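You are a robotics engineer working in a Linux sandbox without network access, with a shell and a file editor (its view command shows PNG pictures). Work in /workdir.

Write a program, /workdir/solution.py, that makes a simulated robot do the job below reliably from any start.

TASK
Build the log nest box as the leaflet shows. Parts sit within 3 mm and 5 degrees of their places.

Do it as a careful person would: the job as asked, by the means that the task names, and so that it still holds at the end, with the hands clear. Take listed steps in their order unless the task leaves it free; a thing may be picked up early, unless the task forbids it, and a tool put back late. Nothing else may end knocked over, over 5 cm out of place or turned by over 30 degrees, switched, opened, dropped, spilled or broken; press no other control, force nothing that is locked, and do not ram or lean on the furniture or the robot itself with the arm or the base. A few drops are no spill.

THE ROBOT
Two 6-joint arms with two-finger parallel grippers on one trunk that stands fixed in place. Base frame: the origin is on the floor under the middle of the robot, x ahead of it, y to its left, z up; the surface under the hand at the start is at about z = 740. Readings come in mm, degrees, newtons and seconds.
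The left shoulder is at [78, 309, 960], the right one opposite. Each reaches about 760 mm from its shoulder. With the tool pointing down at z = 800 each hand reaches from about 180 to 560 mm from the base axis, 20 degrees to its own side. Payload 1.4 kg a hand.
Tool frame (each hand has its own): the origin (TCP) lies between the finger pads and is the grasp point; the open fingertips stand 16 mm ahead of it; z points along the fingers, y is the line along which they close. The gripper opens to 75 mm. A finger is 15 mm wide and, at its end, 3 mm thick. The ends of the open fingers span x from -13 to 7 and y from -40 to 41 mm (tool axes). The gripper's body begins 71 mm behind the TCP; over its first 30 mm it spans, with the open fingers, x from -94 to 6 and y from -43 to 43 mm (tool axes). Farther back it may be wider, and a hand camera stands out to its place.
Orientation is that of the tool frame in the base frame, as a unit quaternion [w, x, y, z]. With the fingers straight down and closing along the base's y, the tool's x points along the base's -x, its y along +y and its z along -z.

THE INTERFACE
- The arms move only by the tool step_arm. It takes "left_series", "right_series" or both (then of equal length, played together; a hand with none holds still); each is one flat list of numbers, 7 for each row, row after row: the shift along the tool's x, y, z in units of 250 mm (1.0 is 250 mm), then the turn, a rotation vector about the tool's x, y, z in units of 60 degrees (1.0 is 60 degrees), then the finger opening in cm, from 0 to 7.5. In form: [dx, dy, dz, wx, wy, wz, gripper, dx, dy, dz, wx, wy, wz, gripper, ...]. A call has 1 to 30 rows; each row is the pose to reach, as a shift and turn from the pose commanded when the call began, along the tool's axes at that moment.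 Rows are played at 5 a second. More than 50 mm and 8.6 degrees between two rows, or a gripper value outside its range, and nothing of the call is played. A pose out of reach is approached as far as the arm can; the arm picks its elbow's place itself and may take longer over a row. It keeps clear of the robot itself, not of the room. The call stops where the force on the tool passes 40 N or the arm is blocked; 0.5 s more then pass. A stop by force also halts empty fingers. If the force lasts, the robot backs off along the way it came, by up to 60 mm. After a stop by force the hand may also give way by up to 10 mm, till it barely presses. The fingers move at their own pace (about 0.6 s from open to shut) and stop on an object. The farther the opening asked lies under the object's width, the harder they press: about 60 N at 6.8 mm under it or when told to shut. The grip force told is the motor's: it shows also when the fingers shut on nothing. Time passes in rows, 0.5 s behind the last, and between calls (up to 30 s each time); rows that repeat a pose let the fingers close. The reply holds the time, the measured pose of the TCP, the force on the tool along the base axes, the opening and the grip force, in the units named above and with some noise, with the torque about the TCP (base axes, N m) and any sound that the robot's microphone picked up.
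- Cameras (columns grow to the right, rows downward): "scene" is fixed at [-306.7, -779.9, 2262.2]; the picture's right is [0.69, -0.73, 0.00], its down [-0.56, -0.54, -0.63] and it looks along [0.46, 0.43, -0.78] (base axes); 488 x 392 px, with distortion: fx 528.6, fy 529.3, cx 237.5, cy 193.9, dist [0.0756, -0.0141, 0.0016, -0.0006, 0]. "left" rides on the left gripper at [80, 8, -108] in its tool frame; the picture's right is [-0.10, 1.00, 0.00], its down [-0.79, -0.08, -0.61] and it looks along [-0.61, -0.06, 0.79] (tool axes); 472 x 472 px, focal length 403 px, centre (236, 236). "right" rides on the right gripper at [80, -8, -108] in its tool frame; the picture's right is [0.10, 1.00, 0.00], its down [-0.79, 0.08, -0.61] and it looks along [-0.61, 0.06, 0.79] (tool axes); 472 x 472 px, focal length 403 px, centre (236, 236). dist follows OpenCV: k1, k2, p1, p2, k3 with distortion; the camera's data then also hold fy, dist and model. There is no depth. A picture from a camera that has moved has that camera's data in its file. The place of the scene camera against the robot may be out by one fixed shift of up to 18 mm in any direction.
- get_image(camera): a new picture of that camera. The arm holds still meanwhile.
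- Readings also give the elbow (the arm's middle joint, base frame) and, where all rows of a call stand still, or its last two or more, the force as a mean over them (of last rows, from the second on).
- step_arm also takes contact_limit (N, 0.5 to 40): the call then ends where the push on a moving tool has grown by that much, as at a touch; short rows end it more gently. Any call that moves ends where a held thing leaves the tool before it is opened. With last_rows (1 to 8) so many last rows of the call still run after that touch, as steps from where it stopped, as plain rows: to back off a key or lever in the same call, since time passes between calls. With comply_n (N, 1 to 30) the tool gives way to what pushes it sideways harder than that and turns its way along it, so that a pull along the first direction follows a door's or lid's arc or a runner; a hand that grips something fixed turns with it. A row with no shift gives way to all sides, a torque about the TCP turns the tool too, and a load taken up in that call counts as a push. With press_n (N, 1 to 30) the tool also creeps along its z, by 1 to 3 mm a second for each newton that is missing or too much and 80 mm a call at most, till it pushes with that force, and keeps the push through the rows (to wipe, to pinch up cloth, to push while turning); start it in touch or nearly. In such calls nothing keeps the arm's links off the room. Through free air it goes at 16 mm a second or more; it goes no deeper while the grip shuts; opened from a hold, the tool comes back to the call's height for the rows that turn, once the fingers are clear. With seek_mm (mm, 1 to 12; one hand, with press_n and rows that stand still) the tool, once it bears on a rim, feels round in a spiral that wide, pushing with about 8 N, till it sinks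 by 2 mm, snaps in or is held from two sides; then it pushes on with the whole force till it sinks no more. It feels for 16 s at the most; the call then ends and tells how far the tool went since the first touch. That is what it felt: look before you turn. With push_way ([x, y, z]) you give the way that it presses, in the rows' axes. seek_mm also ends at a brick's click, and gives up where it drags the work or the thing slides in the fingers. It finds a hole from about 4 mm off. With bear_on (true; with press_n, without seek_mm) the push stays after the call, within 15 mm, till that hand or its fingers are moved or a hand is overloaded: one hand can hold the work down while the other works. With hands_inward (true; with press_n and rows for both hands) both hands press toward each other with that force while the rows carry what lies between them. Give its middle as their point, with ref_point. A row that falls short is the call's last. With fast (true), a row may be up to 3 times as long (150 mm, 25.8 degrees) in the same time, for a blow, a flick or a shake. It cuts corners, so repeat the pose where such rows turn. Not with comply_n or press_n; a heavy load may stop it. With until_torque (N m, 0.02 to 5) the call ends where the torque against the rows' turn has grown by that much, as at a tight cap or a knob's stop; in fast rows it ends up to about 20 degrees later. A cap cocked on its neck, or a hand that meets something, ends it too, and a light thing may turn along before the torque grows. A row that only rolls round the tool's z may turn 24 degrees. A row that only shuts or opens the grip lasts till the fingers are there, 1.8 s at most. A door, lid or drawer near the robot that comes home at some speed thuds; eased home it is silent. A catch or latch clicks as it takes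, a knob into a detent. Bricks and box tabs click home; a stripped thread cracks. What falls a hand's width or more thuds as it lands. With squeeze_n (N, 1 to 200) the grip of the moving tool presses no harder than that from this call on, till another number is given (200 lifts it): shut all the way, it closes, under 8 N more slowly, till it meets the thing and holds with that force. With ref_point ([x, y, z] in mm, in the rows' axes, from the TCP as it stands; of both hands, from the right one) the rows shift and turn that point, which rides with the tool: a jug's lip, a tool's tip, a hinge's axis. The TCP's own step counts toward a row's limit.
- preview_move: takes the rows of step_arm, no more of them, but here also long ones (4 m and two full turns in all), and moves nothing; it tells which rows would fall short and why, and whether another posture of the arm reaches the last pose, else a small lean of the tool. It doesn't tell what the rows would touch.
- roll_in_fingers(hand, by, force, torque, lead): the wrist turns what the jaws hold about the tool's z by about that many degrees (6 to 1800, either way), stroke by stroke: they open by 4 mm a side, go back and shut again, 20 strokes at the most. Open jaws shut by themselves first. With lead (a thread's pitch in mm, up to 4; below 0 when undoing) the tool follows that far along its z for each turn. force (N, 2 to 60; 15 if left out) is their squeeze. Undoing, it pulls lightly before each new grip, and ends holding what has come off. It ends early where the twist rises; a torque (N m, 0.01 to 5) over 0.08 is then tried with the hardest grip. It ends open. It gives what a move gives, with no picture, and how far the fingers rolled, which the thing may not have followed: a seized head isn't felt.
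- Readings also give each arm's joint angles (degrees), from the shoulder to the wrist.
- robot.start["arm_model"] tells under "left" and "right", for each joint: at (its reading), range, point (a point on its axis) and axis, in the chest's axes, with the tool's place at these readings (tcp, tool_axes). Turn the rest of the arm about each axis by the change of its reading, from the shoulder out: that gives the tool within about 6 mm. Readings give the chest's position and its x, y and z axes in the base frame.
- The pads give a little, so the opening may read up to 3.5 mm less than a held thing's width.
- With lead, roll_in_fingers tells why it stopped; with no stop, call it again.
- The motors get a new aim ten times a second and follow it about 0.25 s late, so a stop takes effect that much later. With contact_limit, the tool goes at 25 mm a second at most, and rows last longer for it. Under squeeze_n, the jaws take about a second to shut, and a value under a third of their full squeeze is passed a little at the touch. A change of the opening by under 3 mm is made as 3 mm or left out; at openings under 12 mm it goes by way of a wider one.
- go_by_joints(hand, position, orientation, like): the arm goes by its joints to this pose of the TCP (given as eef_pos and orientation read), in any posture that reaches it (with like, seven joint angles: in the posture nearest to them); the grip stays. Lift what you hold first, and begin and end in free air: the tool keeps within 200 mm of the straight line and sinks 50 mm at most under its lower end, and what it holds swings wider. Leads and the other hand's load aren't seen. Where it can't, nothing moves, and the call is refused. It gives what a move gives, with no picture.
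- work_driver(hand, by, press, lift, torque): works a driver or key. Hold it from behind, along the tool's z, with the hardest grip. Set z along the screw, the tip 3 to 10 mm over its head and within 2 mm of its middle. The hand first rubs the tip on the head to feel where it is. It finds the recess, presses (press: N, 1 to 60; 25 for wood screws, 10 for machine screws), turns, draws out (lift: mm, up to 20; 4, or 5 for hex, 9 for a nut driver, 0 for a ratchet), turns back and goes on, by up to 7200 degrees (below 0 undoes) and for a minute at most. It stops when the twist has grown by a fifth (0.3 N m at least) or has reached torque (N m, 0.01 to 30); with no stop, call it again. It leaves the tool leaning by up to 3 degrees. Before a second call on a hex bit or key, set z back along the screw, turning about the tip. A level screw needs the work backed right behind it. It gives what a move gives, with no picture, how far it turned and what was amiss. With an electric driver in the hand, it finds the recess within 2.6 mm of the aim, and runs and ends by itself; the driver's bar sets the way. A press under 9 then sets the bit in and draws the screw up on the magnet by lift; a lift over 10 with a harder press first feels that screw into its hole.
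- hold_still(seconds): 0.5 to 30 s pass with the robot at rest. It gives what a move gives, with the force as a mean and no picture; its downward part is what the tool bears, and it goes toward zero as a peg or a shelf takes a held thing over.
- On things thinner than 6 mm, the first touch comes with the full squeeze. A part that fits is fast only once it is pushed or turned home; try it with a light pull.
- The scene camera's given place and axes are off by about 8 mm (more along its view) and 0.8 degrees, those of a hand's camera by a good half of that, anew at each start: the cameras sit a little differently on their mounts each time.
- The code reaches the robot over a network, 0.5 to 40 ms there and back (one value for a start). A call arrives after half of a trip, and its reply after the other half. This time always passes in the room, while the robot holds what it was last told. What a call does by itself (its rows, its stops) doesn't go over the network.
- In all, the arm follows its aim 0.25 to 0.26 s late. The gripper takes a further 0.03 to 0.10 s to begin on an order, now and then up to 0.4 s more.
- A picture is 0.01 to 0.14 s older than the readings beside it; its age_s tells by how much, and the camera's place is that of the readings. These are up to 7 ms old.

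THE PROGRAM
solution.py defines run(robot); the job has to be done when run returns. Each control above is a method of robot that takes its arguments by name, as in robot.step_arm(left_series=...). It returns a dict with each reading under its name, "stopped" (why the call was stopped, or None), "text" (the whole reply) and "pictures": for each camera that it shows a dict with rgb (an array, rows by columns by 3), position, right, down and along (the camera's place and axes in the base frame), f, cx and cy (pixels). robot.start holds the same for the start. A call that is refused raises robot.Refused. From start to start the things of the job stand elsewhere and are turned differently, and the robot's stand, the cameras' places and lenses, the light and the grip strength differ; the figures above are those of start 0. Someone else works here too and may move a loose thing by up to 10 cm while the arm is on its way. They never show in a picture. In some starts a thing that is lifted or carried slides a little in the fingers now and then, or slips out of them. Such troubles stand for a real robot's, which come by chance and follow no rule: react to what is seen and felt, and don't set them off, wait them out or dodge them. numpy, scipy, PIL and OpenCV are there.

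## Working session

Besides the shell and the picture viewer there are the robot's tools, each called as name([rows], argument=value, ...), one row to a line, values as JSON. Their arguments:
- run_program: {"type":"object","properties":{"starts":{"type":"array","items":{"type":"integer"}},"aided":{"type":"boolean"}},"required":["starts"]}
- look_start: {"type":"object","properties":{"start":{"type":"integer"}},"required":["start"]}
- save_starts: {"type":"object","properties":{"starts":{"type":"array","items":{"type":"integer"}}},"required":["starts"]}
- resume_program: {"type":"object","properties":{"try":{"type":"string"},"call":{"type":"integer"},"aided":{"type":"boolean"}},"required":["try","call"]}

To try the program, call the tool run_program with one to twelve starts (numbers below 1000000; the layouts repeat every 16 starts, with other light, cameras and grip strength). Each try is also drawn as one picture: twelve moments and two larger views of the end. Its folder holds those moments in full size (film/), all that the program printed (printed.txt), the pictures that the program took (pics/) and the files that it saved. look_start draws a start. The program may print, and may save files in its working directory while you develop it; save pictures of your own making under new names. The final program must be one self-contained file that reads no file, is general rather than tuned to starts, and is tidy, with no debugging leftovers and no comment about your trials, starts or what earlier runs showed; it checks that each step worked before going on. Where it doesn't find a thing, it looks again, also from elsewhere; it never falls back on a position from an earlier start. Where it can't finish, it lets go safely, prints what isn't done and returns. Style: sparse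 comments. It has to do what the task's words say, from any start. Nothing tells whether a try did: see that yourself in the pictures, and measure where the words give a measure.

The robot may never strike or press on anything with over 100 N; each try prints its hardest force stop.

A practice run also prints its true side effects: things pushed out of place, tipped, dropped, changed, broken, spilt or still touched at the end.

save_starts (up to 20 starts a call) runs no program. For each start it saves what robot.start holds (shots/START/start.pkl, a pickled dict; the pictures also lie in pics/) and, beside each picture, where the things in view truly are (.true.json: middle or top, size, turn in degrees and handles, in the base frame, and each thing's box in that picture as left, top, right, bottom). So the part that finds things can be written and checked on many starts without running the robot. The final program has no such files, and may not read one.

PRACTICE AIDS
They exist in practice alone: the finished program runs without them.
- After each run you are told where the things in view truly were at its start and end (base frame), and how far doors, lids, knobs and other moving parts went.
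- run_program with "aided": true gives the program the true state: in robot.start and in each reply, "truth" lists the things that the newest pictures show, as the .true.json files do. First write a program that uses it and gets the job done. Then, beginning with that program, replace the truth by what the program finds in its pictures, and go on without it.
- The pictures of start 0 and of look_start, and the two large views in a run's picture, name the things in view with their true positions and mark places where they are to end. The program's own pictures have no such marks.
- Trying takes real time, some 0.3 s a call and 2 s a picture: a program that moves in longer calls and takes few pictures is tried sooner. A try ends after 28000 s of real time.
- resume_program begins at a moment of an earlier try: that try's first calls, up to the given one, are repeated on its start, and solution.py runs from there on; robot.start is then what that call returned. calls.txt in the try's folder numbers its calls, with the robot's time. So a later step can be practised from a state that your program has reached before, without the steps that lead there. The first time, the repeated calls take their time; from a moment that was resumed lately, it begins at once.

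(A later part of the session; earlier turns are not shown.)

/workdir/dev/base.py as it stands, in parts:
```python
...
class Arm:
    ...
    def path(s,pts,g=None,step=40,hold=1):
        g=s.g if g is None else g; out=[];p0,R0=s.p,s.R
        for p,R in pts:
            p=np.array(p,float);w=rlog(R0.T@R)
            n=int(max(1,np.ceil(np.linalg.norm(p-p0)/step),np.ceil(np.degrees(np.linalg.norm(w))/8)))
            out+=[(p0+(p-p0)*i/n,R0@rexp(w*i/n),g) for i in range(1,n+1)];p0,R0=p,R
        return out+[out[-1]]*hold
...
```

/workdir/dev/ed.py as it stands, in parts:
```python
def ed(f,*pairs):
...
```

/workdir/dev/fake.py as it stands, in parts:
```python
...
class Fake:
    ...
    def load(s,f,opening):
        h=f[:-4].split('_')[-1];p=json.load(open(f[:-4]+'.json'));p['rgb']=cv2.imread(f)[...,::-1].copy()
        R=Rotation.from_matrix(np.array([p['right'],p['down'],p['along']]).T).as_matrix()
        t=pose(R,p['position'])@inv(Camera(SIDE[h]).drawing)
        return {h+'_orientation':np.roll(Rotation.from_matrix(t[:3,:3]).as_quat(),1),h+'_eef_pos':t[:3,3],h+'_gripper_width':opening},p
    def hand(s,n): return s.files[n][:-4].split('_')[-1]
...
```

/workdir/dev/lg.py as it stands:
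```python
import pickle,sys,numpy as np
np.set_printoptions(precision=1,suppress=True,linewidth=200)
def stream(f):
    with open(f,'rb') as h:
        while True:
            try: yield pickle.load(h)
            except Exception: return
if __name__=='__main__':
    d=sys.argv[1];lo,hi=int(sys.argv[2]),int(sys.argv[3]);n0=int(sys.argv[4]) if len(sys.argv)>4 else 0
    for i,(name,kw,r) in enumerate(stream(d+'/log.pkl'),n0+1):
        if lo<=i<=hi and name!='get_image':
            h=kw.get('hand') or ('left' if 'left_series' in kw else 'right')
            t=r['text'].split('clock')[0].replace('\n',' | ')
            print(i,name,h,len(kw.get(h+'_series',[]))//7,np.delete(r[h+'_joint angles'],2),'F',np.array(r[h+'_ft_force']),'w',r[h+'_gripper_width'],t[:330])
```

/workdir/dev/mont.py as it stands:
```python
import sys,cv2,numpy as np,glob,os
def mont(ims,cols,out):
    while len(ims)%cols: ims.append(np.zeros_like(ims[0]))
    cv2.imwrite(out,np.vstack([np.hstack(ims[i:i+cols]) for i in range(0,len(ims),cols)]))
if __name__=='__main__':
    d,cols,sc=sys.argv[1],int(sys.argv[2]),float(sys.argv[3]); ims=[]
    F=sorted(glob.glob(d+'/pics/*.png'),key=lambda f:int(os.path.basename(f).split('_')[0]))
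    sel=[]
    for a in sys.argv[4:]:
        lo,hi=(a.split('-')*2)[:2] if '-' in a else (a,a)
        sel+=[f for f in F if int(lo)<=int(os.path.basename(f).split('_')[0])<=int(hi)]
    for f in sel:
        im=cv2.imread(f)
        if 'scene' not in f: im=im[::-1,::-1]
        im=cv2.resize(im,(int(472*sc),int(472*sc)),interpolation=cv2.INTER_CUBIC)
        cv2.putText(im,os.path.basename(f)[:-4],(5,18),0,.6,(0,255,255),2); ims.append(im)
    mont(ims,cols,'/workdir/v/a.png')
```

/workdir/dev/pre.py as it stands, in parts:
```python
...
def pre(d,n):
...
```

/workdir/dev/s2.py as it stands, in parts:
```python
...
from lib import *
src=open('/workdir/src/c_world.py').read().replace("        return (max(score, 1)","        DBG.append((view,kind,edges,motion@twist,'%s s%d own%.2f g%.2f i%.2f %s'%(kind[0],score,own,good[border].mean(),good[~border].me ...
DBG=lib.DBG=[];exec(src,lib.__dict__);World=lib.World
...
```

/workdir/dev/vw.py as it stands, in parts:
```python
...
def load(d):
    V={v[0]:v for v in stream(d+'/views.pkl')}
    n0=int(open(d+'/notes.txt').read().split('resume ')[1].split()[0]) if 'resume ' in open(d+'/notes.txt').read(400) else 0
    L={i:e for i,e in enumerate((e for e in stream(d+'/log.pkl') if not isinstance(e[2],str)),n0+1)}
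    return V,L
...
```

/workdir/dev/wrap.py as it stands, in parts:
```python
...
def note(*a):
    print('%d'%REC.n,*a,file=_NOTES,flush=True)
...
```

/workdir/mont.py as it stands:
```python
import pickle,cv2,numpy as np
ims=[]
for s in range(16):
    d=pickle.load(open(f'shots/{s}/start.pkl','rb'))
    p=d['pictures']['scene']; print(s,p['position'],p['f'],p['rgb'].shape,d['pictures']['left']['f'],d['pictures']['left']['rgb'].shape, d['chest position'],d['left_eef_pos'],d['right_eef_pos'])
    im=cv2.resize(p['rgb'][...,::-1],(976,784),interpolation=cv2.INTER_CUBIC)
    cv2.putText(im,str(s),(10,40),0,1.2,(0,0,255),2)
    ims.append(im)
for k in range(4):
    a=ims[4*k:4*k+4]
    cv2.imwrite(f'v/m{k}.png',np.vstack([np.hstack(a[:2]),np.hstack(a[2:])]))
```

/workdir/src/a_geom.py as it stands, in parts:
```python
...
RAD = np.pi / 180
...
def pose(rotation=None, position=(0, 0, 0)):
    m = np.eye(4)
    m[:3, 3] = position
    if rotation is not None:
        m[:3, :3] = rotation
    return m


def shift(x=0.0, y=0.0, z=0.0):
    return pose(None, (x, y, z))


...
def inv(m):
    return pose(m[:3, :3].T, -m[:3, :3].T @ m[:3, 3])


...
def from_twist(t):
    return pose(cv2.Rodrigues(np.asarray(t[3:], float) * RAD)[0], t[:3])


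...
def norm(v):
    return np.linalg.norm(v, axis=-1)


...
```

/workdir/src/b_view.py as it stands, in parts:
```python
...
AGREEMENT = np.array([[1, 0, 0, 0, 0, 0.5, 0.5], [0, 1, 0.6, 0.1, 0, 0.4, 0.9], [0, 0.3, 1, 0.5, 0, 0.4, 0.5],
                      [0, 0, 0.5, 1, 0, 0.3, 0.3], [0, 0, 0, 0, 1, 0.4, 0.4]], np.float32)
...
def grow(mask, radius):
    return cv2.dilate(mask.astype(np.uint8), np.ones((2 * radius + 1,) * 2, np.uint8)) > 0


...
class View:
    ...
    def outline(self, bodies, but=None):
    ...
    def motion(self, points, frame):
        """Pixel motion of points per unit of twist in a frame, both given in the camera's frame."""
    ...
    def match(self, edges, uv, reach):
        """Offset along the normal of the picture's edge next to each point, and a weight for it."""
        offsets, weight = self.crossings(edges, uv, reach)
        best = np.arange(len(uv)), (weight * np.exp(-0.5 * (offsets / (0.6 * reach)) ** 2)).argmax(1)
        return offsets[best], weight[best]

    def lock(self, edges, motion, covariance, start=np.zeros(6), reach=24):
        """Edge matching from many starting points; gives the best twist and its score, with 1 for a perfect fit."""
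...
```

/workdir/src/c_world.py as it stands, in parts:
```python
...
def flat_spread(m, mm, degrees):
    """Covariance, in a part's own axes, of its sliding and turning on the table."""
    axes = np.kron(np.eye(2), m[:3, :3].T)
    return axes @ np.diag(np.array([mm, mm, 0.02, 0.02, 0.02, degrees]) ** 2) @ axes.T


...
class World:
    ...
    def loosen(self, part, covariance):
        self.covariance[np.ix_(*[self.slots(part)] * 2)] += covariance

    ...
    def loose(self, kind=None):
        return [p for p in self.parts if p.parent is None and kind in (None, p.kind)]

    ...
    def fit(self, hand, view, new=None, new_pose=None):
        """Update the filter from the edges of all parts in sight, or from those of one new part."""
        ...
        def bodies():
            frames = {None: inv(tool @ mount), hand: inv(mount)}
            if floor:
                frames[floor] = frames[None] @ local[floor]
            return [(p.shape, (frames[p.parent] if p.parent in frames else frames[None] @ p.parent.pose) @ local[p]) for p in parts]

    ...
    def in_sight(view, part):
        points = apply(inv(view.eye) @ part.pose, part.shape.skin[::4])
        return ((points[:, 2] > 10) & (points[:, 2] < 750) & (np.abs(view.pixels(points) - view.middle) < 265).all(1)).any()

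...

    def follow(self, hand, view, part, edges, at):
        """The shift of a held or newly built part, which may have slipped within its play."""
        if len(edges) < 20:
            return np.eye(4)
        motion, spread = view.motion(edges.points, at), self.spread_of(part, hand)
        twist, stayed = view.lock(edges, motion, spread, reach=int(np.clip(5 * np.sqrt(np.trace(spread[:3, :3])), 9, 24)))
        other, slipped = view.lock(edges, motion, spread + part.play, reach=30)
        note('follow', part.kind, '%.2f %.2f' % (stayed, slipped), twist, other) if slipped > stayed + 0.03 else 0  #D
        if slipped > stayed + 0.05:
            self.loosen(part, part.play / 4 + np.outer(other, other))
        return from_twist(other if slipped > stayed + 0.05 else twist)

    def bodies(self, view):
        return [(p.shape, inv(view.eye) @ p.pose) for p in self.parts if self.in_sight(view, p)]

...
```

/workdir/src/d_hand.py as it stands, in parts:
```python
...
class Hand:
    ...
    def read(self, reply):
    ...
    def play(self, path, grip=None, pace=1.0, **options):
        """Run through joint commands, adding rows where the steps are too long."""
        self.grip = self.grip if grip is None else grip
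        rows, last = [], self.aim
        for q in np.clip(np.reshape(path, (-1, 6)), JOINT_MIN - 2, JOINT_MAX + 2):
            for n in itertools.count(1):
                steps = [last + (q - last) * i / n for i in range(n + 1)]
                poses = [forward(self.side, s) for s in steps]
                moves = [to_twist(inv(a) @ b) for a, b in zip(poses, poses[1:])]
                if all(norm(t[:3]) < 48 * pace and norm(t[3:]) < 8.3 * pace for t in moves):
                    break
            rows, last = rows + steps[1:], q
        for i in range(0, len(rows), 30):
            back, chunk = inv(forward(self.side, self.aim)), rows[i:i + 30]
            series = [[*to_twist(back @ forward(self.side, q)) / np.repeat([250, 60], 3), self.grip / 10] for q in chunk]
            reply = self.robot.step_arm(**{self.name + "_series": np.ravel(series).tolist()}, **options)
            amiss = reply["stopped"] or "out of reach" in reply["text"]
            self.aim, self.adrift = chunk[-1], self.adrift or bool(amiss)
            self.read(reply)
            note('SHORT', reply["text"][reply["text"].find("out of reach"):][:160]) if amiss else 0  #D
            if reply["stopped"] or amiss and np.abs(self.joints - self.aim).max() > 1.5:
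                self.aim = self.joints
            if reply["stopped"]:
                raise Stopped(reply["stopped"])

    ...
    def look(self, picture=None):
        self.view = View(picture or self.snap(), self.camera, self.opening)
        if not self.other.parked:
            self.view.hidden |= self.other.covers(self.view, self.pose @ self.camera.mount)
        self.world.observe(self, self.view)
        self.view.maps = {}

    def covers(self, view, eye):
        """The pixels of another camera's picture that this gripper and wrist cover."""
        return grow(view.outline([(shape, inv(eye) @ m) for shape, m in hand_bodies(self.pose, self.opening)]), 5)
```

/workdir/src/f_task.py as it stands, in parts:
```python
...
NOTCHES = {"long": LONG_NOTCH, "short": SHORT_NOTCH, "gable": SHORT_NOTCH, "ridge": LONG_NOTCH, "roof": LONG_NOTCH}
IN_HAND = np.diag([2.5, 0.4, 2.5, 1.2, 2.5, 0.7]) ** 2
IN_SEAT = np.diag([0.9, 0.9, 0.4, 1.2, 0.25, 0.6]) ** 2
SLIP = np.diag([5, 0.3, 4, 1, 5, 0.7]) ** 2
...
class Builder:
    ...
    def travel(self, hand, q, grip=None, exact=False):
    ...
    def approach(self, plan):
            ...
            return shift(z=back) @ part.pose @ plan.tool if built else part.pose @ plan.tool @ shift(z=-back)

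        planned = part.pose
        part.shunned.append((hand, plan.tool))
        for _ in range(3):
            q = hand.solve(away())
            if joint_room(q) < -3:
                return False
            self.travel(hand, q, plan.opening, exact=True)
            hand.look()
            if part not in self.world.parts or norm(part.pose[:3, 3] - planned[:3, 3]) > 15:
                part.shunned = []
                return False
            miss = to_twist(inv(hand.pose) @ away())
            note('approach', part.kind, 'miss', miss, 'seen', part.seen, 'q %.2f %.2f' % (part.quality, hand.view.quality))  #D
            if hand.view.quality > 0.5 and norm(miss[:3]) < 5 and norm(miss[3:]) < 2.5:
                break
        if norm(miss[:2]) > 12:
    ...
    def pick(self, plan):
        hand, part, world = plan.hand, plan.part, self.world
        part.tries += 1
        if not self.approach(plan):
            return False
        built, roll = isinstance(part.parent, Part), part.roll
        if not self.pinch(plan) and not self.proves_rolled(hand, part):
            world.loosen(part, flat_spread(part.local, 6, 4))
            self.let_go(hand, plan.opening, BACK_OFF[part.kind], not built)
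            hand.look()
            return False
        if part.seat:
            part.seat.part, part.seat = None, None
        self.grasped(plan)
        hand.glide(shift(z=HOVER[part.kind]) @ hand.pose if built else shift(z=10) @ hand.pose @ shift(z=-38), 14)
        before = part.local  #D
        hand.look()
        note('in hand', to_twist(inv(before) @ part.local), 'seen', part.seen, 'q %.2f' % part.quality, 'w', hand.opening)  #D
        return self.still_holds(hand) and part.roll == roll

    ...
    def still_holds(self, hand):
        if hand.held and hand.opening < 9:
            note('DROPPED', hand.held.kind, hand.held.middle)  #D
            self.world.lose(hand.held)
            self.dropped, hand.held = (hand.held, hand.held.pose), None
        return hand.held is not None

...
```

```bash
cd /workdir && cat > /tmp/mv.py <<'EOF'
# a part has been moved before the approach picture: what does the look make of it?
import sys;sys.path.insert(0,'/workdir/dev')
from pre import *
import lib,re
lib.note=lambda *a:None
R=np.random.default_rng(int(sys.argv[1]));cases=[]
for f in sorted(glob.glob('runs/02[12]_*/notes.txt')+glob.glob('runs/019_*/notes.txt')):
    for l in open(f):
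        m=re.match(r'(\d+) approach (\w+) miss .* seen (\d+) q ([\d.]+) ([\d.]+)',l)
        if m and float(m[4])>0.7 and m[2]!='floor': cases.append((f[:-10],int(m[1]),m[2]))
out=[]
for i in R.permutation(len(cases))[:int(sys.argv[2])]:
    d,n,kind=cases[i]
    def target(h): return min(h.world.loose(kind),key=lambda p:norm(p.middle-(h.pose@shift(z=50))[:3,3]),default=None)
    try: h,pic=pre(d,n)
    except Exception as e: continue
    p=target(h)
    if p is None or norm(p.middle-h.pose[:3,3])>130: continue
    h.look(pic);ref=p.pose;q0=p.quality
    for dx in R.choice([10,14,18,22,26,30,35,42,50,60,80],4,replace=False)*R.choice([-1,1],4):
        h,pic=pre(d,n);p=target(h);side=R.normal()*2*(R.random()<.5)
        p.local=shift(*p.local[:3,0]*dx)@shift(*np.cross([0,0,1],p.local[:3,0])*side)@p.local;at=p.pose
        h.look(pic);there=p in h.world.parts
        out.append((d,n,kind,p.roll,dx,there,(inv(ref)@p.pose)[0,3],p.quality,h.view.quality,q0,norm(p.pose[:3,3]-at[:3,3])))
pickle.dump(out,open('/tmp/mv_%s.pkl'%sys.argv[1],'wb'))
EOF
cat > /tmp/mvs.py <<'EOF'
import pickle,glob,numpy as np
o=sum((pickle.load(open(f,'rb')) for f in glob.glob('/tmp/mv_*.pkl')),[])
for kinds in (('long','short','ridge'),('gable','roof')):
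  print(kinds)
  for dx in (10,14,18,22,26,30,35,42,50,60,80):
    r=[x for x in o if abs(x[4])==dx and x[2] in kinds];bad=[x for x in r if x[5] and abs(x[6])>4]
    print(dx,len(r),'lost',sum(not x[5] for x in r),'fixed',sum(x[5] and abs(x[6])<=4 for x in r),'wrong',len(bad),' '.join('%.2f/%.2f'%(x[7],x[8]) for x in sorted(bad,key=lambda x:-x[7])[:7]))
EOF
time (python3 /tmp/mv.py 1 90 & python3 /tmp/mv.py 2 90; wait); python3 /tmp/mvs.py
```

```text
('long', 'short', 'ridge')
10 60 lost 0 fixed 0 wrong 60 0.95/0.92 0.88/1.00 0.87/0.98 0.85/0.80 0.85/0.99 0.85/0.94 0.84/0.94
14 62 lost 0 fixed 3 wrong 59 0.84/0.97 0.83/0.98 0.83/0.96 0.83/0.95 0.83/0.96 0.83/0.82 0.82/0.97
18 53 lost 2 fixed 0 wrong 51 0.93/0.96 0.87/0.97 0.85/0.95 0.85/0.94 0.84/0.99 0.84/0.98 0.83/0.96
22 57 lost 0 fixed 1 wrong 56 0.88/0.97 0.81/0.96 0.79/0.97 0.78/0.88 0.78/0.87 0.78/0.95 0.77/0.94
26 52 lost 1 fixed 0 wrong 51 0.84/0.94 0.80/0.98 0.78/0.89 0.78/0.94 0.77/0.95 0.76/0.95 0.76/0.94
30 48 lost 0 fixed 0 wrong 48 0.79/0.98 0.78/0.95 0.78/0.96 0.78/0.79 0.77/0.89 0.77/0.81 0.76/0.98
35 60 lost 1 fixed 0 wrong 59 0.87/0.98 0.87/0.97 0.87/0.95 0.83/0.97 0.82/0.96 0.82/0.97 0.80/0.98
42 49 lost 2 fixed 0 wrong 47 0.84/0.95 0.81/0.97 0.81/0.78 0.80/0.96 0.80/0.97 0.78/0.93 0.78/0.95
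50 55 lost 1 fixed 0 wrong 54 0.81/0.97 0.80/0.96 0.80/0.92 0.80/0.92 0.78/0.92 0.78/0.96 0.77/0.73
60 45 lost 6 fixed 0 wrong 39 0.82/0.96 0.80/0.95 0.80/0.94 0.78/0.97 0.78/0.98 0.77/0.96 0.76/0.95
80 59 lost 21 fixed 0 wrong 38 0.80/0.95 0.78/0.95 0.76/0.96 0.76/0.97 0.75/0.93 0.74/0.89 0.74/0.91
('gable', 'roof')
10 8 lost 0 fixed 0 wrong 8 1.00/1.00 1.00/1.00 0.98/1.00 0.91/0.98 0.90/0.96 0.83/0.89 0.80/0.82
14 6 lost 0 fixed 1 wrong 5 0.85/0.92 0.83/0.83 0.82/0.88 0.79/0.74 0.74/0.90
18 12 lost 2 fixed 0 wrong 10 0.94/0.97 0.88/0.91 0.88/0.88 0.84/0.80 0.81/0.94 0.78/0.86 0.68/0.76
22 10 lost 2 fixed 0 wrong 8 0.84/0.86 0.83/0.94 0.80/0.87 0.73/0.88 0.71/0.74 0.57/0.55 0.57/0.63
26 8 lost 0 fixed 0 wrong 8 0.80/0.75 0.76/0.83 0.75/0.79 0.68/0.66 0.58/0.60 0.52/0.52 0.52/0.56
30 8 lost 3 fixed 1 wrong 4 0.76/0.67 0.76/0.61 0.72/0.75 0.41/0.46
35 11 lost 1 fixed 2 wrong 8 0.90/0.97 0.85/0.85 0.84/0.84 0.77/0.84 0.75/0.84 0.63/0.62 0.42/0.41
42 13 lost 5 fixed 0 wrong 8 0.76/0.72 0.72/0.86 0.69/0.71 0.66/0.73 0.65/0.67 0.61/0.68 0.59/0.65
50 9 lost 4 fixed 0 wrong 5 0.76/0.70 0.75/0.70 0.74/0.88 0.72/0.82 0.72/0.86
60 8 lost 4 fixed 0 wrong 4 0.77/0.77 0.62/0.55 0.51/0.69 0.42/0.51
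80 11 lost 8 fixed 0 wrong 3 0.68/0.82 0.41/0.42 0.40/0.41
real	2m30.516s
user	4m47.893s
sys	0m2.268s
```

```bash
cd /workdir && cp -r src old/src_022 && sed -n 150,247p src/a_geom.py && cat dev/ed.py
```

```text
    return np.nan_to_num(np.minimum(q - JOINT_MIN, JOINT_MAX - q).min(-1), nan=-99)


# ---------------------------------------------------------------- shapes of the parts

BLUE, WOOD, BROWN, RED, GREEN, OTHER, GLARE = range(7)
LONG_NOTCH, SHORT_NOTCH, NOTCH_WIDTH = 62.0, 52.0, 19.2


def planes_of(hull):
    return hull.equations[np.unique(hull.equations.round(4) + 0.0, axis=0, return_index=True)[1]]


class Shape:
    """A part as coloured convex pieces: x along it, z up from its underside."""

    def __init__(self, pieces):
        self.pieces, edges = [], []
        for colour, corners in pieces:
            hull = ConvexHull(corners)
            self.pieces.append((colour, corners, planes_of(hull)))
            normal = hull.equations[:, :3]
            for f, neighbours in enumerate(hull.neighbors):
                for k, g in enumerate(neighbours):
                    if g > f and normal[f] @ normal[g] < 0.97:
                        edges.append([*corners[np.delete(hull.simplices[f], k)], normal[f], normal[g]])
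        self.edges = np.array(edges)
        hull = ConvexHull(np.vstack([corners for _, corners in pieces]))
        self.corners, self.hull = hull.points[hull.vertices], planes_of(hull)
        self.size = np.ptp(self.corners, axis=0)
        self.centre = (self.corners.min(0) + self.corners.max(0)) / 2
        length = norm(self.edges[:, 1] - self.edges[:, 0])
        picks = self.edges[RNG.choice(len(length), 150, p=length / length.sum())]
        along = RNG.random((150, 1))
        skin, outward = picks[:, 0] * along + picks[:, 1] * (1 - along), picks[:, 2] + picks[:, 3]
        outward /= norm(outward)[:, None]
        self.skin = np.vstack([self.corners, skin])
        self.inner = (skin - 3 * outward)[:70]
        depth = [(self.inner @ planes[:, :3].T + planes[:, 3]).max(1) for _, _, planes in self.pieces]
        self.inner_colour = np.array([colour for colour, _ in pieces])[np.argmin(depth, 0)]
        outer = skin + 5 * outward
        self.outer = np.maximum(outer[self.distance(outer) > 2.5][:50], [-999, -999, 0])

    def distance(self, points):
        return (points @ self.hull[:, :3].T + self.hull[:, 3]).max(-1)


def box(xs, ys, zs):
    return np.array(list(itertools.product(xs, ys, zs)), float)


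def bar(start, end, width=18.0, height=28.0):
    """A piece of a log: eight-sided, with bevelled ends."""
    rim = np.array([(width / 2, height / 2 - 4), (width / 2 - 4, height / 2)])
    rings = [(x, rim) for x in (start + 1.05, end - 1.05)] + [(x, rim * (1 - 2 / np.array([width, height]))) for x in (start, end)]
    return np.array([(x, s * y, height / 2 + t * z) for x, ring in rings for y, z in ring for s in (-1, 1) for t in (-1, 1)])


def both_ends(*pieces):
    return [piece * [s, 1, 1] for piece in pieces for s in (-1, 1)]


def log_pieces(length, notch):
    a, b = notch - NOTCH_WIDTH / 2, notch + NOTCH_WIDTH / 2
    return [bar(-a, a)] + both_ends(bar(b, length / 2), box((a - 1.05, b + 1.05), (-9, 9), (7.3, 20.7)))


def make_shapes():
    a, b = SHORT_NOTCH - NOTCH_WIDTH / 2, SHORT_NOTCH + NOTCH_WIDTH / 2
    shoulder = np.array([(x, y, z) for x, z in ((8.7, 7), (75, 7), (75, 17.6), (8.7, 64.3)) for y in (-9, 9)], float)
    gable = [box((-a, a), (-9, 9), (0, 7)), box((-8.7, 8.7), (-9, 9), (7, 51.2))]
    gable += both_ends(shoulder, box((b + 0.6, 75), (-9, 9), (0, 7)))
    ridge = [bar(-52.4, 52.4, 14, 17.6)] + both_ends(bar(71.6, 87.5, 14, 17.6), box((52, 72), (-7, 7), (7.4, 17.6)))
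    plate = np.vstack([box((-84.9, 84.9), (-94.6, 94.6), (1, 14.9)), box((-83.9, 83.9), (-93.6, 93.6), (0, 15.9))])
    sills = [np.maximum(p - [0, 0, 14], [-999, -999, 0]) + [0, s * LONG_NOTCH, 16]
             for p in log_pieces(150, SHORT_NOTCH) for s in (-1, 1)]
    slope = np.array([(x, y, z) for y, z in ((0, 57.6), (82, 0), (82, 8.7), (0, 65.9)) for x in (-100, 100)], float)
    return {
        "long": Shape([(WOOD, p) for p in log_pieces(175, LONG_NOTCH)]),
        "short": Shape([(WOOD, p) for p in log_pieces(150, SHORT_NOTCH)]),
        "gable": Shape([(WOOD, p) for p in gable]),
        "ridge": Shape([(RED, p) for p in ridge]),
        "floor": Shape([(BROWN, plate)] + [(WOOD, p) for p in sills]),
        "roof": Shape([(RED, box((-100, 100), (-6.9, 6.9), (59.4, 84.8))), (GREEN, slope), (GREEN, slope * [1, -1, 1])]),
    }


SHAPES = make_shapes()
KIT = {"floor": 1, "long": 8, "short": 6, "gable": 2, "ridge": 1, "roof": 1}
ROLLS = {"floor": (0,), "long": (0, 90), "short": (0, 90), "gable": (0, 90), "ridge": (0, 90, 180), "roof": (0,)}


def resting(kind, roll):
    """Pose of a part at the origin of the table: upright, or rolled over by 90 or 180 degrees."""
    size = SHAPES[kind].size
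    return shift(z=size[1 if roll == 90 else 2] / 2) @ turn("x", roll) @ shift(z=-size[2] / 2)


def ed(f,*pairs):
    f='/workdir/'+(f if '/' in f else 'src/'+f);s=open(f).read()
    for a,b in zip(pairs[::2],pairs[1::2]):
        if isinstance(a,tuple):
            assert s.count(a[0])==1,(s.count(a[0]),a[0]);i=s.index(a[0]);j=s.index(a[1],i) if a[1] else len(s);s=s[:i]+b+s[j:]
        else:
            assert s.count(a)==1,(s.count(a),a);s=s.replace(a,b)
    open(f,'w').write(s)
```

```bash
cd /workdir && cat > /tmp/dist.py <<'EOF'
# jumps of loose things between consecutive calls, away from fingers
import sys;sys.path.insert(0,'/workdir/dev')
from vw import *
for d in sys.argv[1:]:
    last=None
    for i,(name,kw,o) in enumerate(stream(d+'/log.pkl')):
        if 'truth' not in o or not o['truth']: continue
        T=o['truth']
        if name=='step_arm' and last is not None and len(T)==len(last) and [t['name'] for t in T]==[t['name'] for t in last]:
            for a,b in zip(last,T):
                v=np.subtract(b['centre'],a['centre'])
                if 8<np.hypot(*v[:2])<130 and abs(v[2])<1.5 and a['centre'][2]<786 and min(o['left_eef_pos'][2],o['right_eef_pos'][2])>795 and min(pz)>795:
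                    c,s=np.cos(a['yaw']*RAD),np.sin(a['yaw']*RAD)
                    print(d[5:],i+1,a['name'],a['centre'],v[:2],'along %.0f aside %.0f'%(v[0]*c+v[1]*s,-v[0]*s+v[1]*c),'dyaw',b['yaw']-a['yaw'])
        last=T
        if name=='step_arm': pz=(o['left_eef_pos'][2],o['right_eef_pos'][2])
EOF
python3 /tmp/dist.py runs/022_* runs/021_* runs/019_* 2>&1 | cut -c1-140 | head -50
```

```text
022_start112 80 long log [428.0, 264.0, 754.0] [  7. -45.] along 45 aside 7 dyaw 0.0
022_start116 75 long log [350.0, 242.0, 754.0] [ 0. 30.] along -30 aside 2 dyaw 0.0
022_start125 81 short log [414.0, -101.0, 754.0] [-68.   9.] along -68 aside 5 dyaw 0.0
022_start128 98 short log [443.0, -163.0, 754.0] [26. 15.] along 26 aside 15 dyaw 1.0
021_start113 319 long log [314.0, 244.0, 754.0] [ 16. -50.] along 42 aside 31 dyaw 1.0
021_start127 26 short log [417.0, -55.0, 754.0] [ 43. -19.] along 45 aside -14 dyaw 0.0
019_start64 89 long log [428.0, 264.0, 754.0] [31. -7.] along 7 aside 31 dyaw 0.0
019_start73 32 nest box floor [451.0, -80.0, 755.0] [ 10. -58.] along 57 aside 13 dyaw 2.0
019_start78 34 short log [403.0, -15.0, 754.0] [ 27. -14.] along 28 aside -13 dyaw 1.0
019_start79 97 long log [417.0, 294.0, 754.0] [ 1. 72.] along -71 aside 12 dyaw -1.0
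```

```bash
cd /workdir && python3 - <<'EOF'
import sys;sys.path.insert(0,'dev')
from ed import ed
ed('c_world.py','''    def follow(self, hand, view, part, edges, at):''','''    def realign(self, hand, part):
        """A part that was moved along its own length still fits its long edges, so find its place by its silhouette."""
        view, shifts = hand.view, sorted(range(-104, 105, 4), key=abs)
        others = grow(view.outline(self.bodies(view, part)), 3)
        gain = (2 * AGREEMENT[part.shape.inner_colour].max(0) - 1)[view.colour] * ~(view.hidden | others)
        masks = [view.outline([(part.shape, inv(view.eye) @ part.pose @ shift(d))]) for d in shifts]
        scores = np.array([gain[mask].sum() - gain[masks[0]].sum() for mask in masks])
        best = np.argmax(scores > 0.97 * scores.max() - 1)
        'RL' in globals() and RL.append((shifts[best], scores[best], np.abs(gain[masks[best] ^ masks[0]]).sum()))  #D
        if abs(shifts[best]) > 4 and scores[best] > max(200, 0.5 * np.abs(gain[masks[best] ^ masks[0]]).sum()):
            note('! realign', part.kind, shifts[best], scores[best])  #D
            part.local = part.local @ shift(shifts[best])
            self.loosen(part, np.diag([5, 0, 0, 0, 0, 0.0]) ** 2 + (part.parent is None) * flat_spread(part.local, 3, 1))
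            self.fit(hand, view)

    def follow(self, hand, view, part, edges, at):''',
'''    def bodies(self, view):
        return [(p.shape, inv(view.eye) @ p.pose) for p in self.parts if self.in_sight(view, p)]''',
'''    def bodies(self, view, but=None):
        return [(p.shape, inv(view.eye) @ p.pose) for p in self.parts if p is not but and self.in_sight(view, p)]''')
s=open('/tmp/mv.py').read()
s=s.replace("h.look(pic);ref=p.pose;q0=p.quality","""h.look(pic);ref=p.pose;q0=p.quality;lib.RL=[]
    if p not in h.world.parts: continue
    h.world.realign(h,p);out.append((d,n,kind,p.roll,0,p in h.world.parts,(inv(ref)@p.pose)[0,3],p.quality,h.view.quality,q0,0,lib.RL[-1]))""")
s=s.replace("h.look(pic);there=p in h.world.parts","h.look(pic);lib.RL=[None];p in h.world.parts and h.world.realign(h,p);there=p in h.world.parts").replace("at[:3,3])))","at[:3,3]),lib.RL[-1]))").replace(" and m[2]!='floor'","")
open('/tmp/mv.py','w').write(s)
s=open('/tmp/mvs.py').read().replace("(10,14","(0,10,14").replace("('gable','roof')","('gable','roof','floor')").replace("' '.join('%.2f/%.2f'%(x[7],x[8]) for x in sorted(bad,key=lambda x:-x[7])[:7])","' '.join('%s%d:%.0f[%d %d/%d]'%(x[2][0],x[4],x[6],*x[11]) for x in bad[:5])")
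open('/tmp/mvs.py','w').write(s)
EOF
time (python3 /tmp/mv.py 1 90 & python3 /tmp/mv.py 2 90; wait); python3 /tmp/mvs.py
```

```text
('long', 'short', 'ridge')
0 144 lost 0 fixed 144 wrong 0 
10 48 lost 0 fixed 31 wrong 17 s-10:-7[0 0/0] r10:10[-4 61/163] l-10:-10[8 149/210] l10:8[-8 160/259] l10:10[-8 189/307]
14 56 lost 0 fixed 52 wrong 4 l14:14[-16 190/255] l-14:-13[0 0/0] r14:14[-12 153/296] s-14:-14[12 112/142]
18 45 lost 0 fixed 42 wrong 3 l18:18[-20 90/159] l-18:-17[4 123/415] r-18:-18[16 200/280]
22 62 lost 0 fixed 59 wrong 3 r22:21[-16 289/643] s-22:-4[16 1228/1275] l22:25[-24 310/679]
26 51 lost 1 fixed 49 wrong 1 l26:-6[-32 3812/3931]
30 48 lost 1 fixed 45 wrong 2 r-30:-5[24 2688/2808] l-30:-13[20 2139/2247]
35 56 lost 0 fixed 56 wrong 0 
42 56 lost 0 fixed 51 wrong 5 l42:4[-36 4111/4201] l42:-11[-40 1067/1169] l42:6[-32 4161/4443] l-42:-5[32 2611/2759] l42:5[-36 4051/4169]
50 59 lost 2 fixed 55 wrong 2 s-50:-4[44 5413/5444] l-50:-14[36 4642/4694]
60 50 lost 6 fixed 40 wrong 4 l60:15[-44 5431/5519] l60:16[-40 5109/5163] l60:-4[-56 1684/1813] l60:15[-48 5976/6112]
80 45 lost 15 fixed 29 wrong 1 l-80:-5[80 2326/2403]
('gable', 'roof', 'floor')
0 31 lost 0 fixed 31 wrong 0 
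10 17 lost 1 fixed 5 wrong 11 g-10:-10[12 264/529] r-10:-9[4 145/409] r10:9[-4 219/507] r10:5[-4 211/377] g10:9[0 0/0]
14 17 lost 2 fixed 9 wrong 6 g14:14[-12 263/724] g-14:-5[8 1129/1500] g-14:-13[0 0/0] g14:13[-4 236/311] r14:9[4 61/643]
18 13 lost 0 fixed 10 wrong 3 g-18:-5[12 542/590] g18:4[-12 432/587] g-18:-7[8 1222/1453]
22 10 lost 1 fixed 8 wrong 1 g-22:-7[12 551/585]
26 9 lost 0 fixed 9 wrong 0 
30 11 lost 3 fixed 8 wrong 0 
35 9 lost 1 fixed 8 wrong 0 
42 11 lost 3 fixed 8 wrong 0 
50 8 lost 4 fixed 4 wrong 0 
60 11 lost 7 fixed 4 wrong 0 
80 8 lost 5 fixed 3 wrong 0 
real	3m7.261s
user	6m3.904s
sys	0m2.172s
```

```bash
cd /workdir && cat > /tmp/fp.py <<'EOF'
# false alarms of realign on approach and in-hand pictures
import sys;sys.path.insert(0,'/workdir/dev')
from pre import *
import lib,re
lib.note=lambda *a:None
cases=[];k=int(sys.argv[1])
for f in sorted(glob.glob('runs/02[12]_*/notes.txt')+glob.glob('runs/019_*/notes.txt')):
    for l in open(f):
        m=re.match(r'(\d+) approach (\w+) miss',l)
        if m: cases.append((f[:-10],int(m[1]),m[2]))
        m=re.match(r'(\d+) in hand',l)
        if m: cases.append((f[:-10],int(m[1]),'held'))
out=[];t=time.time()
for d,n,kind in cases[k::2]:
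    try: h,pic=pre(d,n)
    except Exception as e: continue
    p=h.held if kind=='held' else min([p for p in h.world.parts if p.kind==kind],key=lambda p:norm(p.middle-(h.pose@shift(z=50))[:3,3]),default=None)
    if p is None: continue
    h.look(pic);lib.RL=[]
    if p not in h.world.parts: continue
    ref,q=p.pose,p.quality;h.world.realign(h,p)
    out.append((d[5:],n,kind,p.kind,type(p.parent).__name__,p.roll,round(q,2),round(p.quality,2),*map(int,lib.RL[-1])))
    if len(out)%100==0: pickle.dump(out,open('/tmp/fp_%d.pkl'%k,'wb'))
pickle.dump(out,open('/tmp/fp_%d.pkl'%k,'wb'));print(len(out),time.time()-t)
EOF
(python3 /tmp/fp.py 0 & python3 /tmp/fp.py 1; wait); echo done
```

```text
943 261.51881742477417
943 265.3309042453766
done
```

```bash
cd /workdir && python3 - <<'EOF'
import pickle,glob,numpy as np
o=sum((pickle.load(open(f,'rb')) for f in glob.glob('/tmp/fp_*.pkl')),[])
for x in sorted(o):
    if abs(x[8])>4 and x[9]>80 and x[9]>0.3*x[10]: print(*x,'FIRE' if x[9]>max(200,.5*x[10]) else '')
EOF
```

```text
019_start65 92 held long Hand 0 0.94 0.47 -60 826 866 FIRE
019_start65 266 long long NoneType 0 0.92 0.92 8 104 258 
019_start65 270 long long NoneType 0 0.82 0.82 8 83 233 
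019_start65 274 long long NoneType 0 0.86 0.86 8 124 312 
019_start66 475 long long Hand 90 0.8 0.35 -96 441 602 FIRE
019_start70 344 long long Part 0 0.36 0.36 8 85 145 
019_start70 356 long long Part 0 0.41 0.41 8 114 163 
019_start70 358 long long Part 0 0.37 0.37 12 94 245 
019_start70 360 long long Part 0 0.53 0.53 12 187 252 
019_start70 368 long long Part 0 0.5 0.5 8 126 173 
019_start70 370 long long Part 0 0.39 0.39 8 84 158 
019_start70 379 long long Part 0 0.46 0.5 -8 292 317 FIRE
019_start70 388 held long Hand 0 0.39 0.3 52 271 277 FIRE
019_start70 503 long long Part 0 0.42 0.5 -16 406 463 FIRE
019_start70 514 long long Part 0 0.38 0.54 -16 406 491 FIRE
019_start70 516 long long Part 0 0.37 0.42 -16 403 499 FIRE
019_start70 518 long long Part 0 0.37 0.45 -16 415 495 FIRE
019_start70 709 held long Hand 0 0.86 0.46 100 590 924 FIRE
019_start79 143 long long Hand 90 0.91 0.91 -44 148 291 
019_start79 349 short short Hand 90 0.65 0.65 44 2010 4519 
019_start79 351 short short Hand 90 0.64 0.64 44 1833 4238 
019_start79 353 short short Hand 90 0.64 0.64 40 1784 4388 
021_start113 554 gable gable Hand 90 0.87 0.5 -32 2592 3718 FIRE
021_start113 556 gable gable Hand 90 0.87 0.56 -32 2712 3953 FIRE
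021_start117 67 held ridge Hand 0 0.88 0.88 -32 133 349 
021_start119 318 long long NoneType 0 0.9 0.9 -8 96 258 
021_start123 52 ridge ridge NoneType 0 0.66 0.93 -20 421 520 FIRE
021_start123 56 held ridge Hand 0 0.48 0.86 -20 423 540 FIRE
021_start123 538 held gable Hand 0 0.7 0.96 -12 774 1374 FIRE
021_start127 489 long long Hand 90 0.85 0.4 -100 364 628 FIRE
022_start112 81 long long NoneType 0 0.52 0.87 44 1436 1507 FIRE
022_start112 83 long long NoneType 0 0.53 0.95 44 1319 1386 FIRE
022_start112 87 held long Hand 0 0.4 0.81 40 250 282 FIRE
022_start112 291 long long NoneType 0 0.58 0.86 32 919 968 FIRE
022_start112 295 held long Hand 0 0.46 0.87 36 958 1065 FIRE
022_start112 339 long long NoneType 0 0.58 0.82 32 860 937 FIRE
022_start112 343 held long Hand 0 0.54 0.54 32 170 195 
022_start112 394 long long NoneType 0 0.64 0.9 32 940 1013 FIRE
022_start112 398 held long Hand 0 0.43 0.43 32 198 220 
022_start112 444 long long Part 0 0.64 0.84 32 910 910 FIRE
022_start112 448 held long Hand 0 0.49 0.77 36 898 919 FIRE
022_start112 498 long long Part 0 0.6 0.87 36 1072 1080 FIRE
022_start112 502 held long Hand 0 0.44 0.79 36 1068 1083 FIRE
022_start112 551 long long Part 0 0.6 0.85 28 801 801 FIRE
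022_start112 555 held long Hand 0 0.54 0.85 36 929 960 FIRE
022_start116 76 long long NoneType 0 0.63 0.88 -28 329 393 FIRE
022_start116 80 held long Hand 0 0.44 0.86 -32 520 602 FIRE
022_start116 191 long long NoneType 0 0.56 0.88 -32 986 1014 FIRE
022_start116 195 held long Hand 0 0.48 0.85 -36 1131 1217 FIRE
022_start116 239 long long NoneType 0 0.62 0.94 -32 947 999 FIRE
022_start116 243 held long Hand 0 0.52 0.89 -32 483 518 FIRE
022_start119 371 long long Hand 90 0.87 0.49 20 1939 2463 FIRE
022_start121 64 ridge ridge NoneType 0 0.59 0.92 36 3513 3680 FIRE
022_start121 68 held ridge Hand 0 0.35 0.85 36 8047 8206 FIRE
022_start122 389 gable gable NoneType 0 1.0 1.0 -8 152 292 
022_start122 415 gable gable Hand 90 0.94 0.94 -76 3482 7104 
022_start127 432 held roof Hand 0 0.89 0.89 8 225 587 
022_start128 68 long long NoneType 0 0.85 0.85 -8 82 262 
022_start135 427 long long Hand 90 0.79 0.79 12 855 2002 
```

```bash
cd /workdir && python3 - <<'EOF'
import sys;sys.path.insert(0,'dev')
from ed import ed
ed('c_world.py',('    def realign(self, hand, part):','    def follow(self'),'''    def realign(self, hand, part):
        """A part that was moved along its own length still fits its long edges, so seek its place by its silhouette."""
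        view, shifts, others = hand.view, sorted(range(-104, 105, 4), key=abs), self.bodies(hand.view, part)
        gain = (2 * AGREEMENT[part.shape.inner_colour].max(0) - 1)[view.colour] * ~(view.hidden | grow(view.outline(others), 3))
        bodies = [(part.shape, inv(view.eye) @ part.pose @ shift(d)) for d in shifts]
        scores = np.array([gain[view.outline([body])].sum() for body in bodies])
        scores -= scores[0]
        best = np.argmax(scores > 0.97 * scores.max() - 1)
        spread = np.diag([4, 0, 0, 0, 0, 0.0]) ** 2 + (flat_spread(part.local, 2, 1) if part.parent is None else IN_HAND)

        def locked(body):
            edges = view.edges(others + [body], [len(others)])
            return view.lock(edges, view.motion(edges.points, body[1]), spread, reach=15) if len(edges) > 20 else (None, 0)

        'RL' in globals() and RL.append((shifts[best], scores[best], 0))  #D
        if abs(shifts[best]) > 4 and scores[best] > 80:
            (twist, moved), (_, stayed) = locked(bodies[best]), locked(bodies[0])
            'RL' in globals() and RL.append((shifts[best], scores[best], 100 * (moved - stayed)))  #D
            if moved > stayed + 0.04:
                note('! realign', part.kind, shifts[best], '%.2f %.2f' % (stayed, moved))  #D
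                part.local = part.local @ shift(shifts[best]) @ from_twist(twist)
                self.loosen(part, spread)
                self.fit(hand, view)

''','''ASKEW = ''','''IN_HAND = np.diag([2.5, 0.4, 2.5, 1.2, 2.5, 0.7]) ** 2
ASKEW = ''')
ed('f_task.py','''IN_HAND = np.diag([2.5, 0.4, 2.5, 1.2, 2.5, 0.7]) ** 2
''','')
EOF
(python3 /tmp/fp.py 0 & python3 /tmp/fp.py 1; wait); python3 - <<'EOF'
import pickle,glob,numpy as np
o=sum((pickle.load(open(f,'rb')) for f in glob.glob('/tmp/fp_*.pkl')),[])
print(sum(abs(x[8])>4 and x[9]>80 for x in o))
for x in sorted(o):
    if abs(x[8])>4 and x[9]>80 and (x[10]>0 or x[6]<0.66): print(*x,'FIRE' if x[10]>=4 else '')
EOF
```

```text
943 247.58950114250183
943 250.80422401428223
67
019_start67 227 short short NoneType 90 0.46 0.55 -8 86 4 FIRE
019_start70 344 long long Part 0 0.38 0.38 8 85 0 
019_start70 356 long long Part 0 0.39 0.44 8 114 4 FIRE
019_start70 358 long long Part 0 0.36 0.36 12 94 0 
019_start70 360 long long Part 0 0.44 0.44 12 187 -1 
019_start70 370 long long Part 0 0.4 0.4 8 84 2 
019_start70 379 long long Part 0 0.46 0.53 -8 292 6 FIRE
019_start70 388 held long Hand 0 0.38 0.38 52 271 3 
019_start70 503 long long Part 0 0.42 0.52 -16 403 8 FIRE
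019_start70 514 long long Part 0 0.37 0.37 -16 406 1 
019_start70 516 long long Part 0 0.36 0.36 -16 403 3 
019_start70 518 long long Part 0 0.38 0.38 -16 415 3 
019_start79 122 held long Hand 90 0.36 0.36 -24 270 -1 
019_start79 349 short short Hand 90 0.65 0.65 44 2010 -19 
019_start79 351 short short Hand 90 0.64 0.64 44 1833 -21 
019_start79 353 short short Hand 90 0.63 0.63 40 1784 -15 
021_start123 52 ridge ridge NoneType 0 0.66 0.92 -20 421 32 FIRE
021_start123 56 held ridge Hand 0 0.48 0.86 -20 419 33 FIRE
021_start123 538 held gable Hand 0 0.66 0.66 -16 857 3 
022_start112 81 long long NoneType 0 0.52 0.87 44 1427 35 FIRE
022_start112 83 long long NoneType 0 0.54 0.95 44 1319 35 FIRE
022_start112 87 held long Hand 0 0.4 0.82 48 232 26 FIRE
022_start112 291 long long NoneType 0 0.59 0.86 32 917 34 FIRE
022_start112 295 held long Hand 0 0.46 0.87 36 958 28 FIRE
022_start112 339 long long NoneType 0 0.58 0.83 32 863 33 FIRE
022_start112 343 held long Hand 0 0.54 0.82 32 170 25 FIRE
022_start112 394 long long NoneType 0 0.63 0.9 32 927 33 FIRE
022_start112 398 held long Hand 0 0.44 0.78 32 196 27 FIRE
022_start112 444 long long Part 0 0.64 0.83 32 910 26 FIRE
022_start112 448 held long Hand 0 0.49 0.75 36 898 21 FIRE
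022_start112 498 long long Part 0 0.6 0.86 36 1072 28 FIRE
022_start112 502 held long Hand 0 0.45 0.79 36 1068 30 FIRE
022_start112 551 long long Part 0 0.6 0.84 28 801 15 FIRE
022_start112 555 held long Hand 0 0.54 0.85 36 929 33 FIRE
022_start112 692 held long Hand 0 0.31 0.47 -40 251 11 FIRE
022_start116 76 long long NoneType 0 0.64 0.88 -28 331 29 FIRE
022_start116 80 held long Hand 0 0.44 0.87 -32 466 32 FIRE
022_start116 191 long long NoneType 0 0.56 0.88 -32 986 40 FIRE
022_start116 195 held long Hand 0 0.49 0.85 -36 1131 32 FIRE
022_start116 239 long long NoneType 0 0.62 0.94 -32 931 39 FIRE
022_start116 243 held long Hand 0 0.52 0.92 -32 483 27 FIRE
022_start121 64 ridge ridge NoneType 0 0.59 0.91 36 3513 30 FIRE
022_start121 68 held ridge Hand 0 0.36 0.87 36 7940 41 FIRE
```

```bash
cd /workdir && sed -n '/^682 /,/^700 /p' runs/022_start112/notes.txt | cut -c1-170; python3 dev/vw.py runs/022_start112 3 1 686 692 694 >/dev/null 2>&1; ls runs/022_start112/pre | awk -F. '$1>680 && $1<700' | tr '\n' ' '
```

```text
682 checkpoint t=4365 cpu=130 clock=1154
682 --- long log 8 plans 0
682 relocate long [758.8 243.9 753.9] ('left', 40, 18.3)
684 approach long miss [-1.9 -3.1  2.6  0.3  0.1  0.2] seen 328 q 0.92 0.98
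685 at grasp [ 0.2 -4.2  1.4  0.6  0.4 -0.1]
690 pinch width 16.6 tilt 40 pitch 15
692 in hand [0. 0. 0. 0. 0. 0.] seen 286 q 0.32 w 16.6
694 follow long 0.15 0.21 [-0.4  0.2 -1.8 -0.9  0.8  0.7] [  2.4   0.3 -10.3  -0.5   4.8   0.6]
698 set down long True [495.4 304.7 754. ] q 0.86 wish True
698 checkpoint t=4429 cpu=133 clock=1176
698 --- long log 8 plans 1 ('left', array([495.4, 304.7, 754. ]), 0.5)
700 approach long miss [ 1.6  0.7 -0.5  0.   0.3 -0.1] seen 254 q 0.91 0.96
0682.z 0684.z 0692.z 0694.z 0698.z 
```

```bash
cd /workdir && python3 dev/vw.py runs/022_start112 4 1 684 692 694 698
```

```text
(no output)
```

View /workdir/v/a.png

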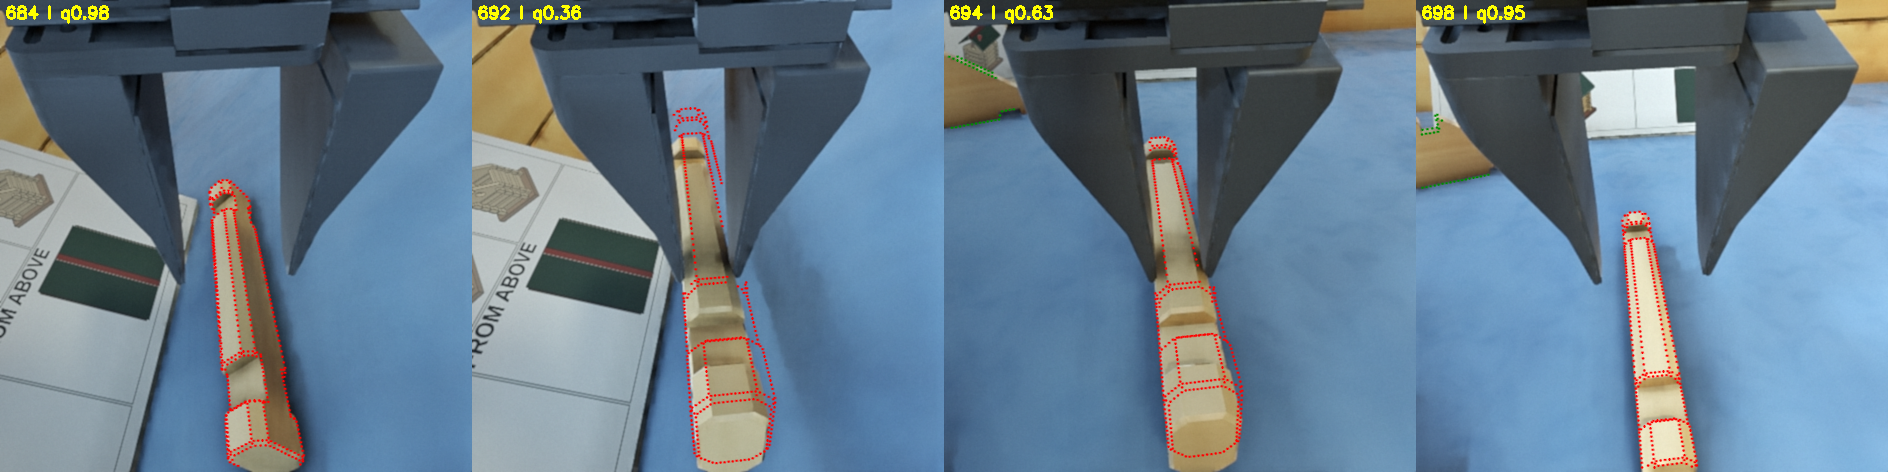

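```bash
cd /workdir && python3 - <<'EOF'
import sys;sys.path.insert(0,'dev')
from ed import ed
ed('c_world.py','if moved > stayed + 0.04:\n                note(\'! realign','if moved > stayed + 0.12:\n                note(\'! realign')
ed('d_hand.py','''    def covers(self, view, eye):''','''    def study(self, part):
        """Look, and make sure of one part's place along its length."""
        self.look()
        if part in self.world.parts:
            self.world.realign(self, part)

    def covers(self, view, eye):''')
ed('f_task.py','''            self.travel(hand, q, plan.opening, exact=True)
            hand.look()''','''            self.travel(hand, q, plan.opening, exact=True)
            hand.study(part)''','''        before = part.local  #D
        hand.look()
''','''        before = part.local
        hand.study(part)
''','''        return self.still_holds(hand) and part.roll == roll''','''        return self.still_holds(hand) and part.roll == roll and abs((inv(before) @ part.local)[0, 3]) < 20''')
s=open('/tmp/mvs.py').read().replace("bad[:5]","bad[:6]")
open('/tmp/mvs.py','w').write(s)
EOF
time (python3 /tmp/mv.py 1 90 & python3 /tmp/mv.py 2 90; wait); python3 /tmp/mvs.py
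```

```text
('long', 'short', 'ridge')
0 144 lost 0 fixed 144 wrong 0 
10 48 lost 0 fixed 37 wrong 11 s-10:-8[8 178/11] r10:10[-8 71/0] l-10:-10[8 146/7] l10:6[-4 52/0] l-10:-9[8 175/11] l10:9[0 0/0]
14 56 lost 0 fixed 53 wrong 3 l14:12[-8 118/2] l-14:-13[0 0/0] l-14:-15[16 406/9]
18 45 lost 0 fixed 37 wrong 8 l-18:-18[16 411/11] l-18:-17[16 409/11] l-18:-18[20 419/11] l-18:-19[20 405/11] l18:18[-20 433/11] s18:4[-12 1227/30]
22 62 lost 0 fixed 56 wrong 6 r22:21[-16 278/2] l-22:-4[4 108/0] l-22:-21[20 417/11] l-22:-20[20 430/7] r-22:-22[24 401/9] r22:22[-16 351/8]
26 51 lost 1 fixed 44 wrong 6 r-26:-26[20 340/10] l-26:-27[24 619/8] l26:-6[-32 3821/39] s-26:-27[20 2694/9] l-26:-28[28 744/3] r26:25[-20 312/11]
30 48 lost 1 fixed 39 wrong 8 r-30:-30[24 2685/8] l-30:-29[4 50/0] l-30:-30[28 801/11] r30:30[-28 562/9] l-30:-30[20 2030/5] s-30:-30[24 3167/9]
35 56 lost 0 fixed 49 wrong 7 l35:35[-36 992/9] s35:35[-32 1037/10] l-35:-35[28 3630/6] s35:35[-36 1199/11] r35:35[-36 653/10] l-35:-35[36 851/11]
42 56 lost 0 fixed 45 wrong 11 l-42:-41[36 4400/10] l42:42[-32 3930/10] r-42:-42[36 710/9] l-42:-42[32 1044/-2] l42:32[-40 1075/6] l42:6[-32 4161/30]
50 59 lost 2 fixed 53 wrong 4 l-50:-50[48 1370/10] l-50:-50[48 1368/8] s-50:-4[44 5427/39] l-50:-50[36 4632/5]
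60 50 lost 6 fixed 34 wrong 10 r60:60[-56 1344/10] l60:17[-44 5424/14] l60:60[-40 5109/6] l60:-4[-60 1812/19] r60:60[-56 1409/9] s-60:-60[52 5955/7]
80 45 lost 14 fixed 26 wrong 5 l80:80[-76 2842/10] l-80:-78[76 2524/10] l80:80[-72 2649/9] s80:82[-80 3586/10] l-80:-5[80 2337/21]
('gable', 'roof', 'floor')
0 31 lost 0 fixed 31 wrong 0 
10 17 lost 2 fixed 7 wrong 8 r-10:-9[4 145/0] r10:9[-4 219/0] r10:5[-4 211/0] g10:9[0 0/0] r10:9[4 51/0] g-10:-8[0 0/0]
14 17 lost 2 fixed 8 wrong 7 g14:14[-16 299/0] g-14:-11[4 95/0] g-14:-13[0 0/0] g14:13[-12 326/10] g14:13[-4 244/0] r14:9[4 61/0]
18 13 lost 0 fixed 9 wrong 4 g-18:-5[12 542/26] g18:5[-16 397/14] g18:6[-8 1104/21] g-18:-17[12 382/9]
22 10 lost 1 fixed 8 wrong 1 g-22:-7[12 541/17]
26 9 lost 0 fixed 8 wrong 1 g26:26[-24 1179/10]
30 11 lost 4 fixed 7 wrong 0 
35 9 lost 1 fixed 8 wrong 0 
42 11 lost 3 fixed 7 wrong 1 g42:5[-4 112/0]
50 8 lost 4 fixed 4 wrong 0 
60 11 lost 6 fixed 5 wrong 0 
80 8 lost 5 fixed 3 wrong 0 
real	2m59.728s
user	5m51.157s
sys	0m1.691s
```

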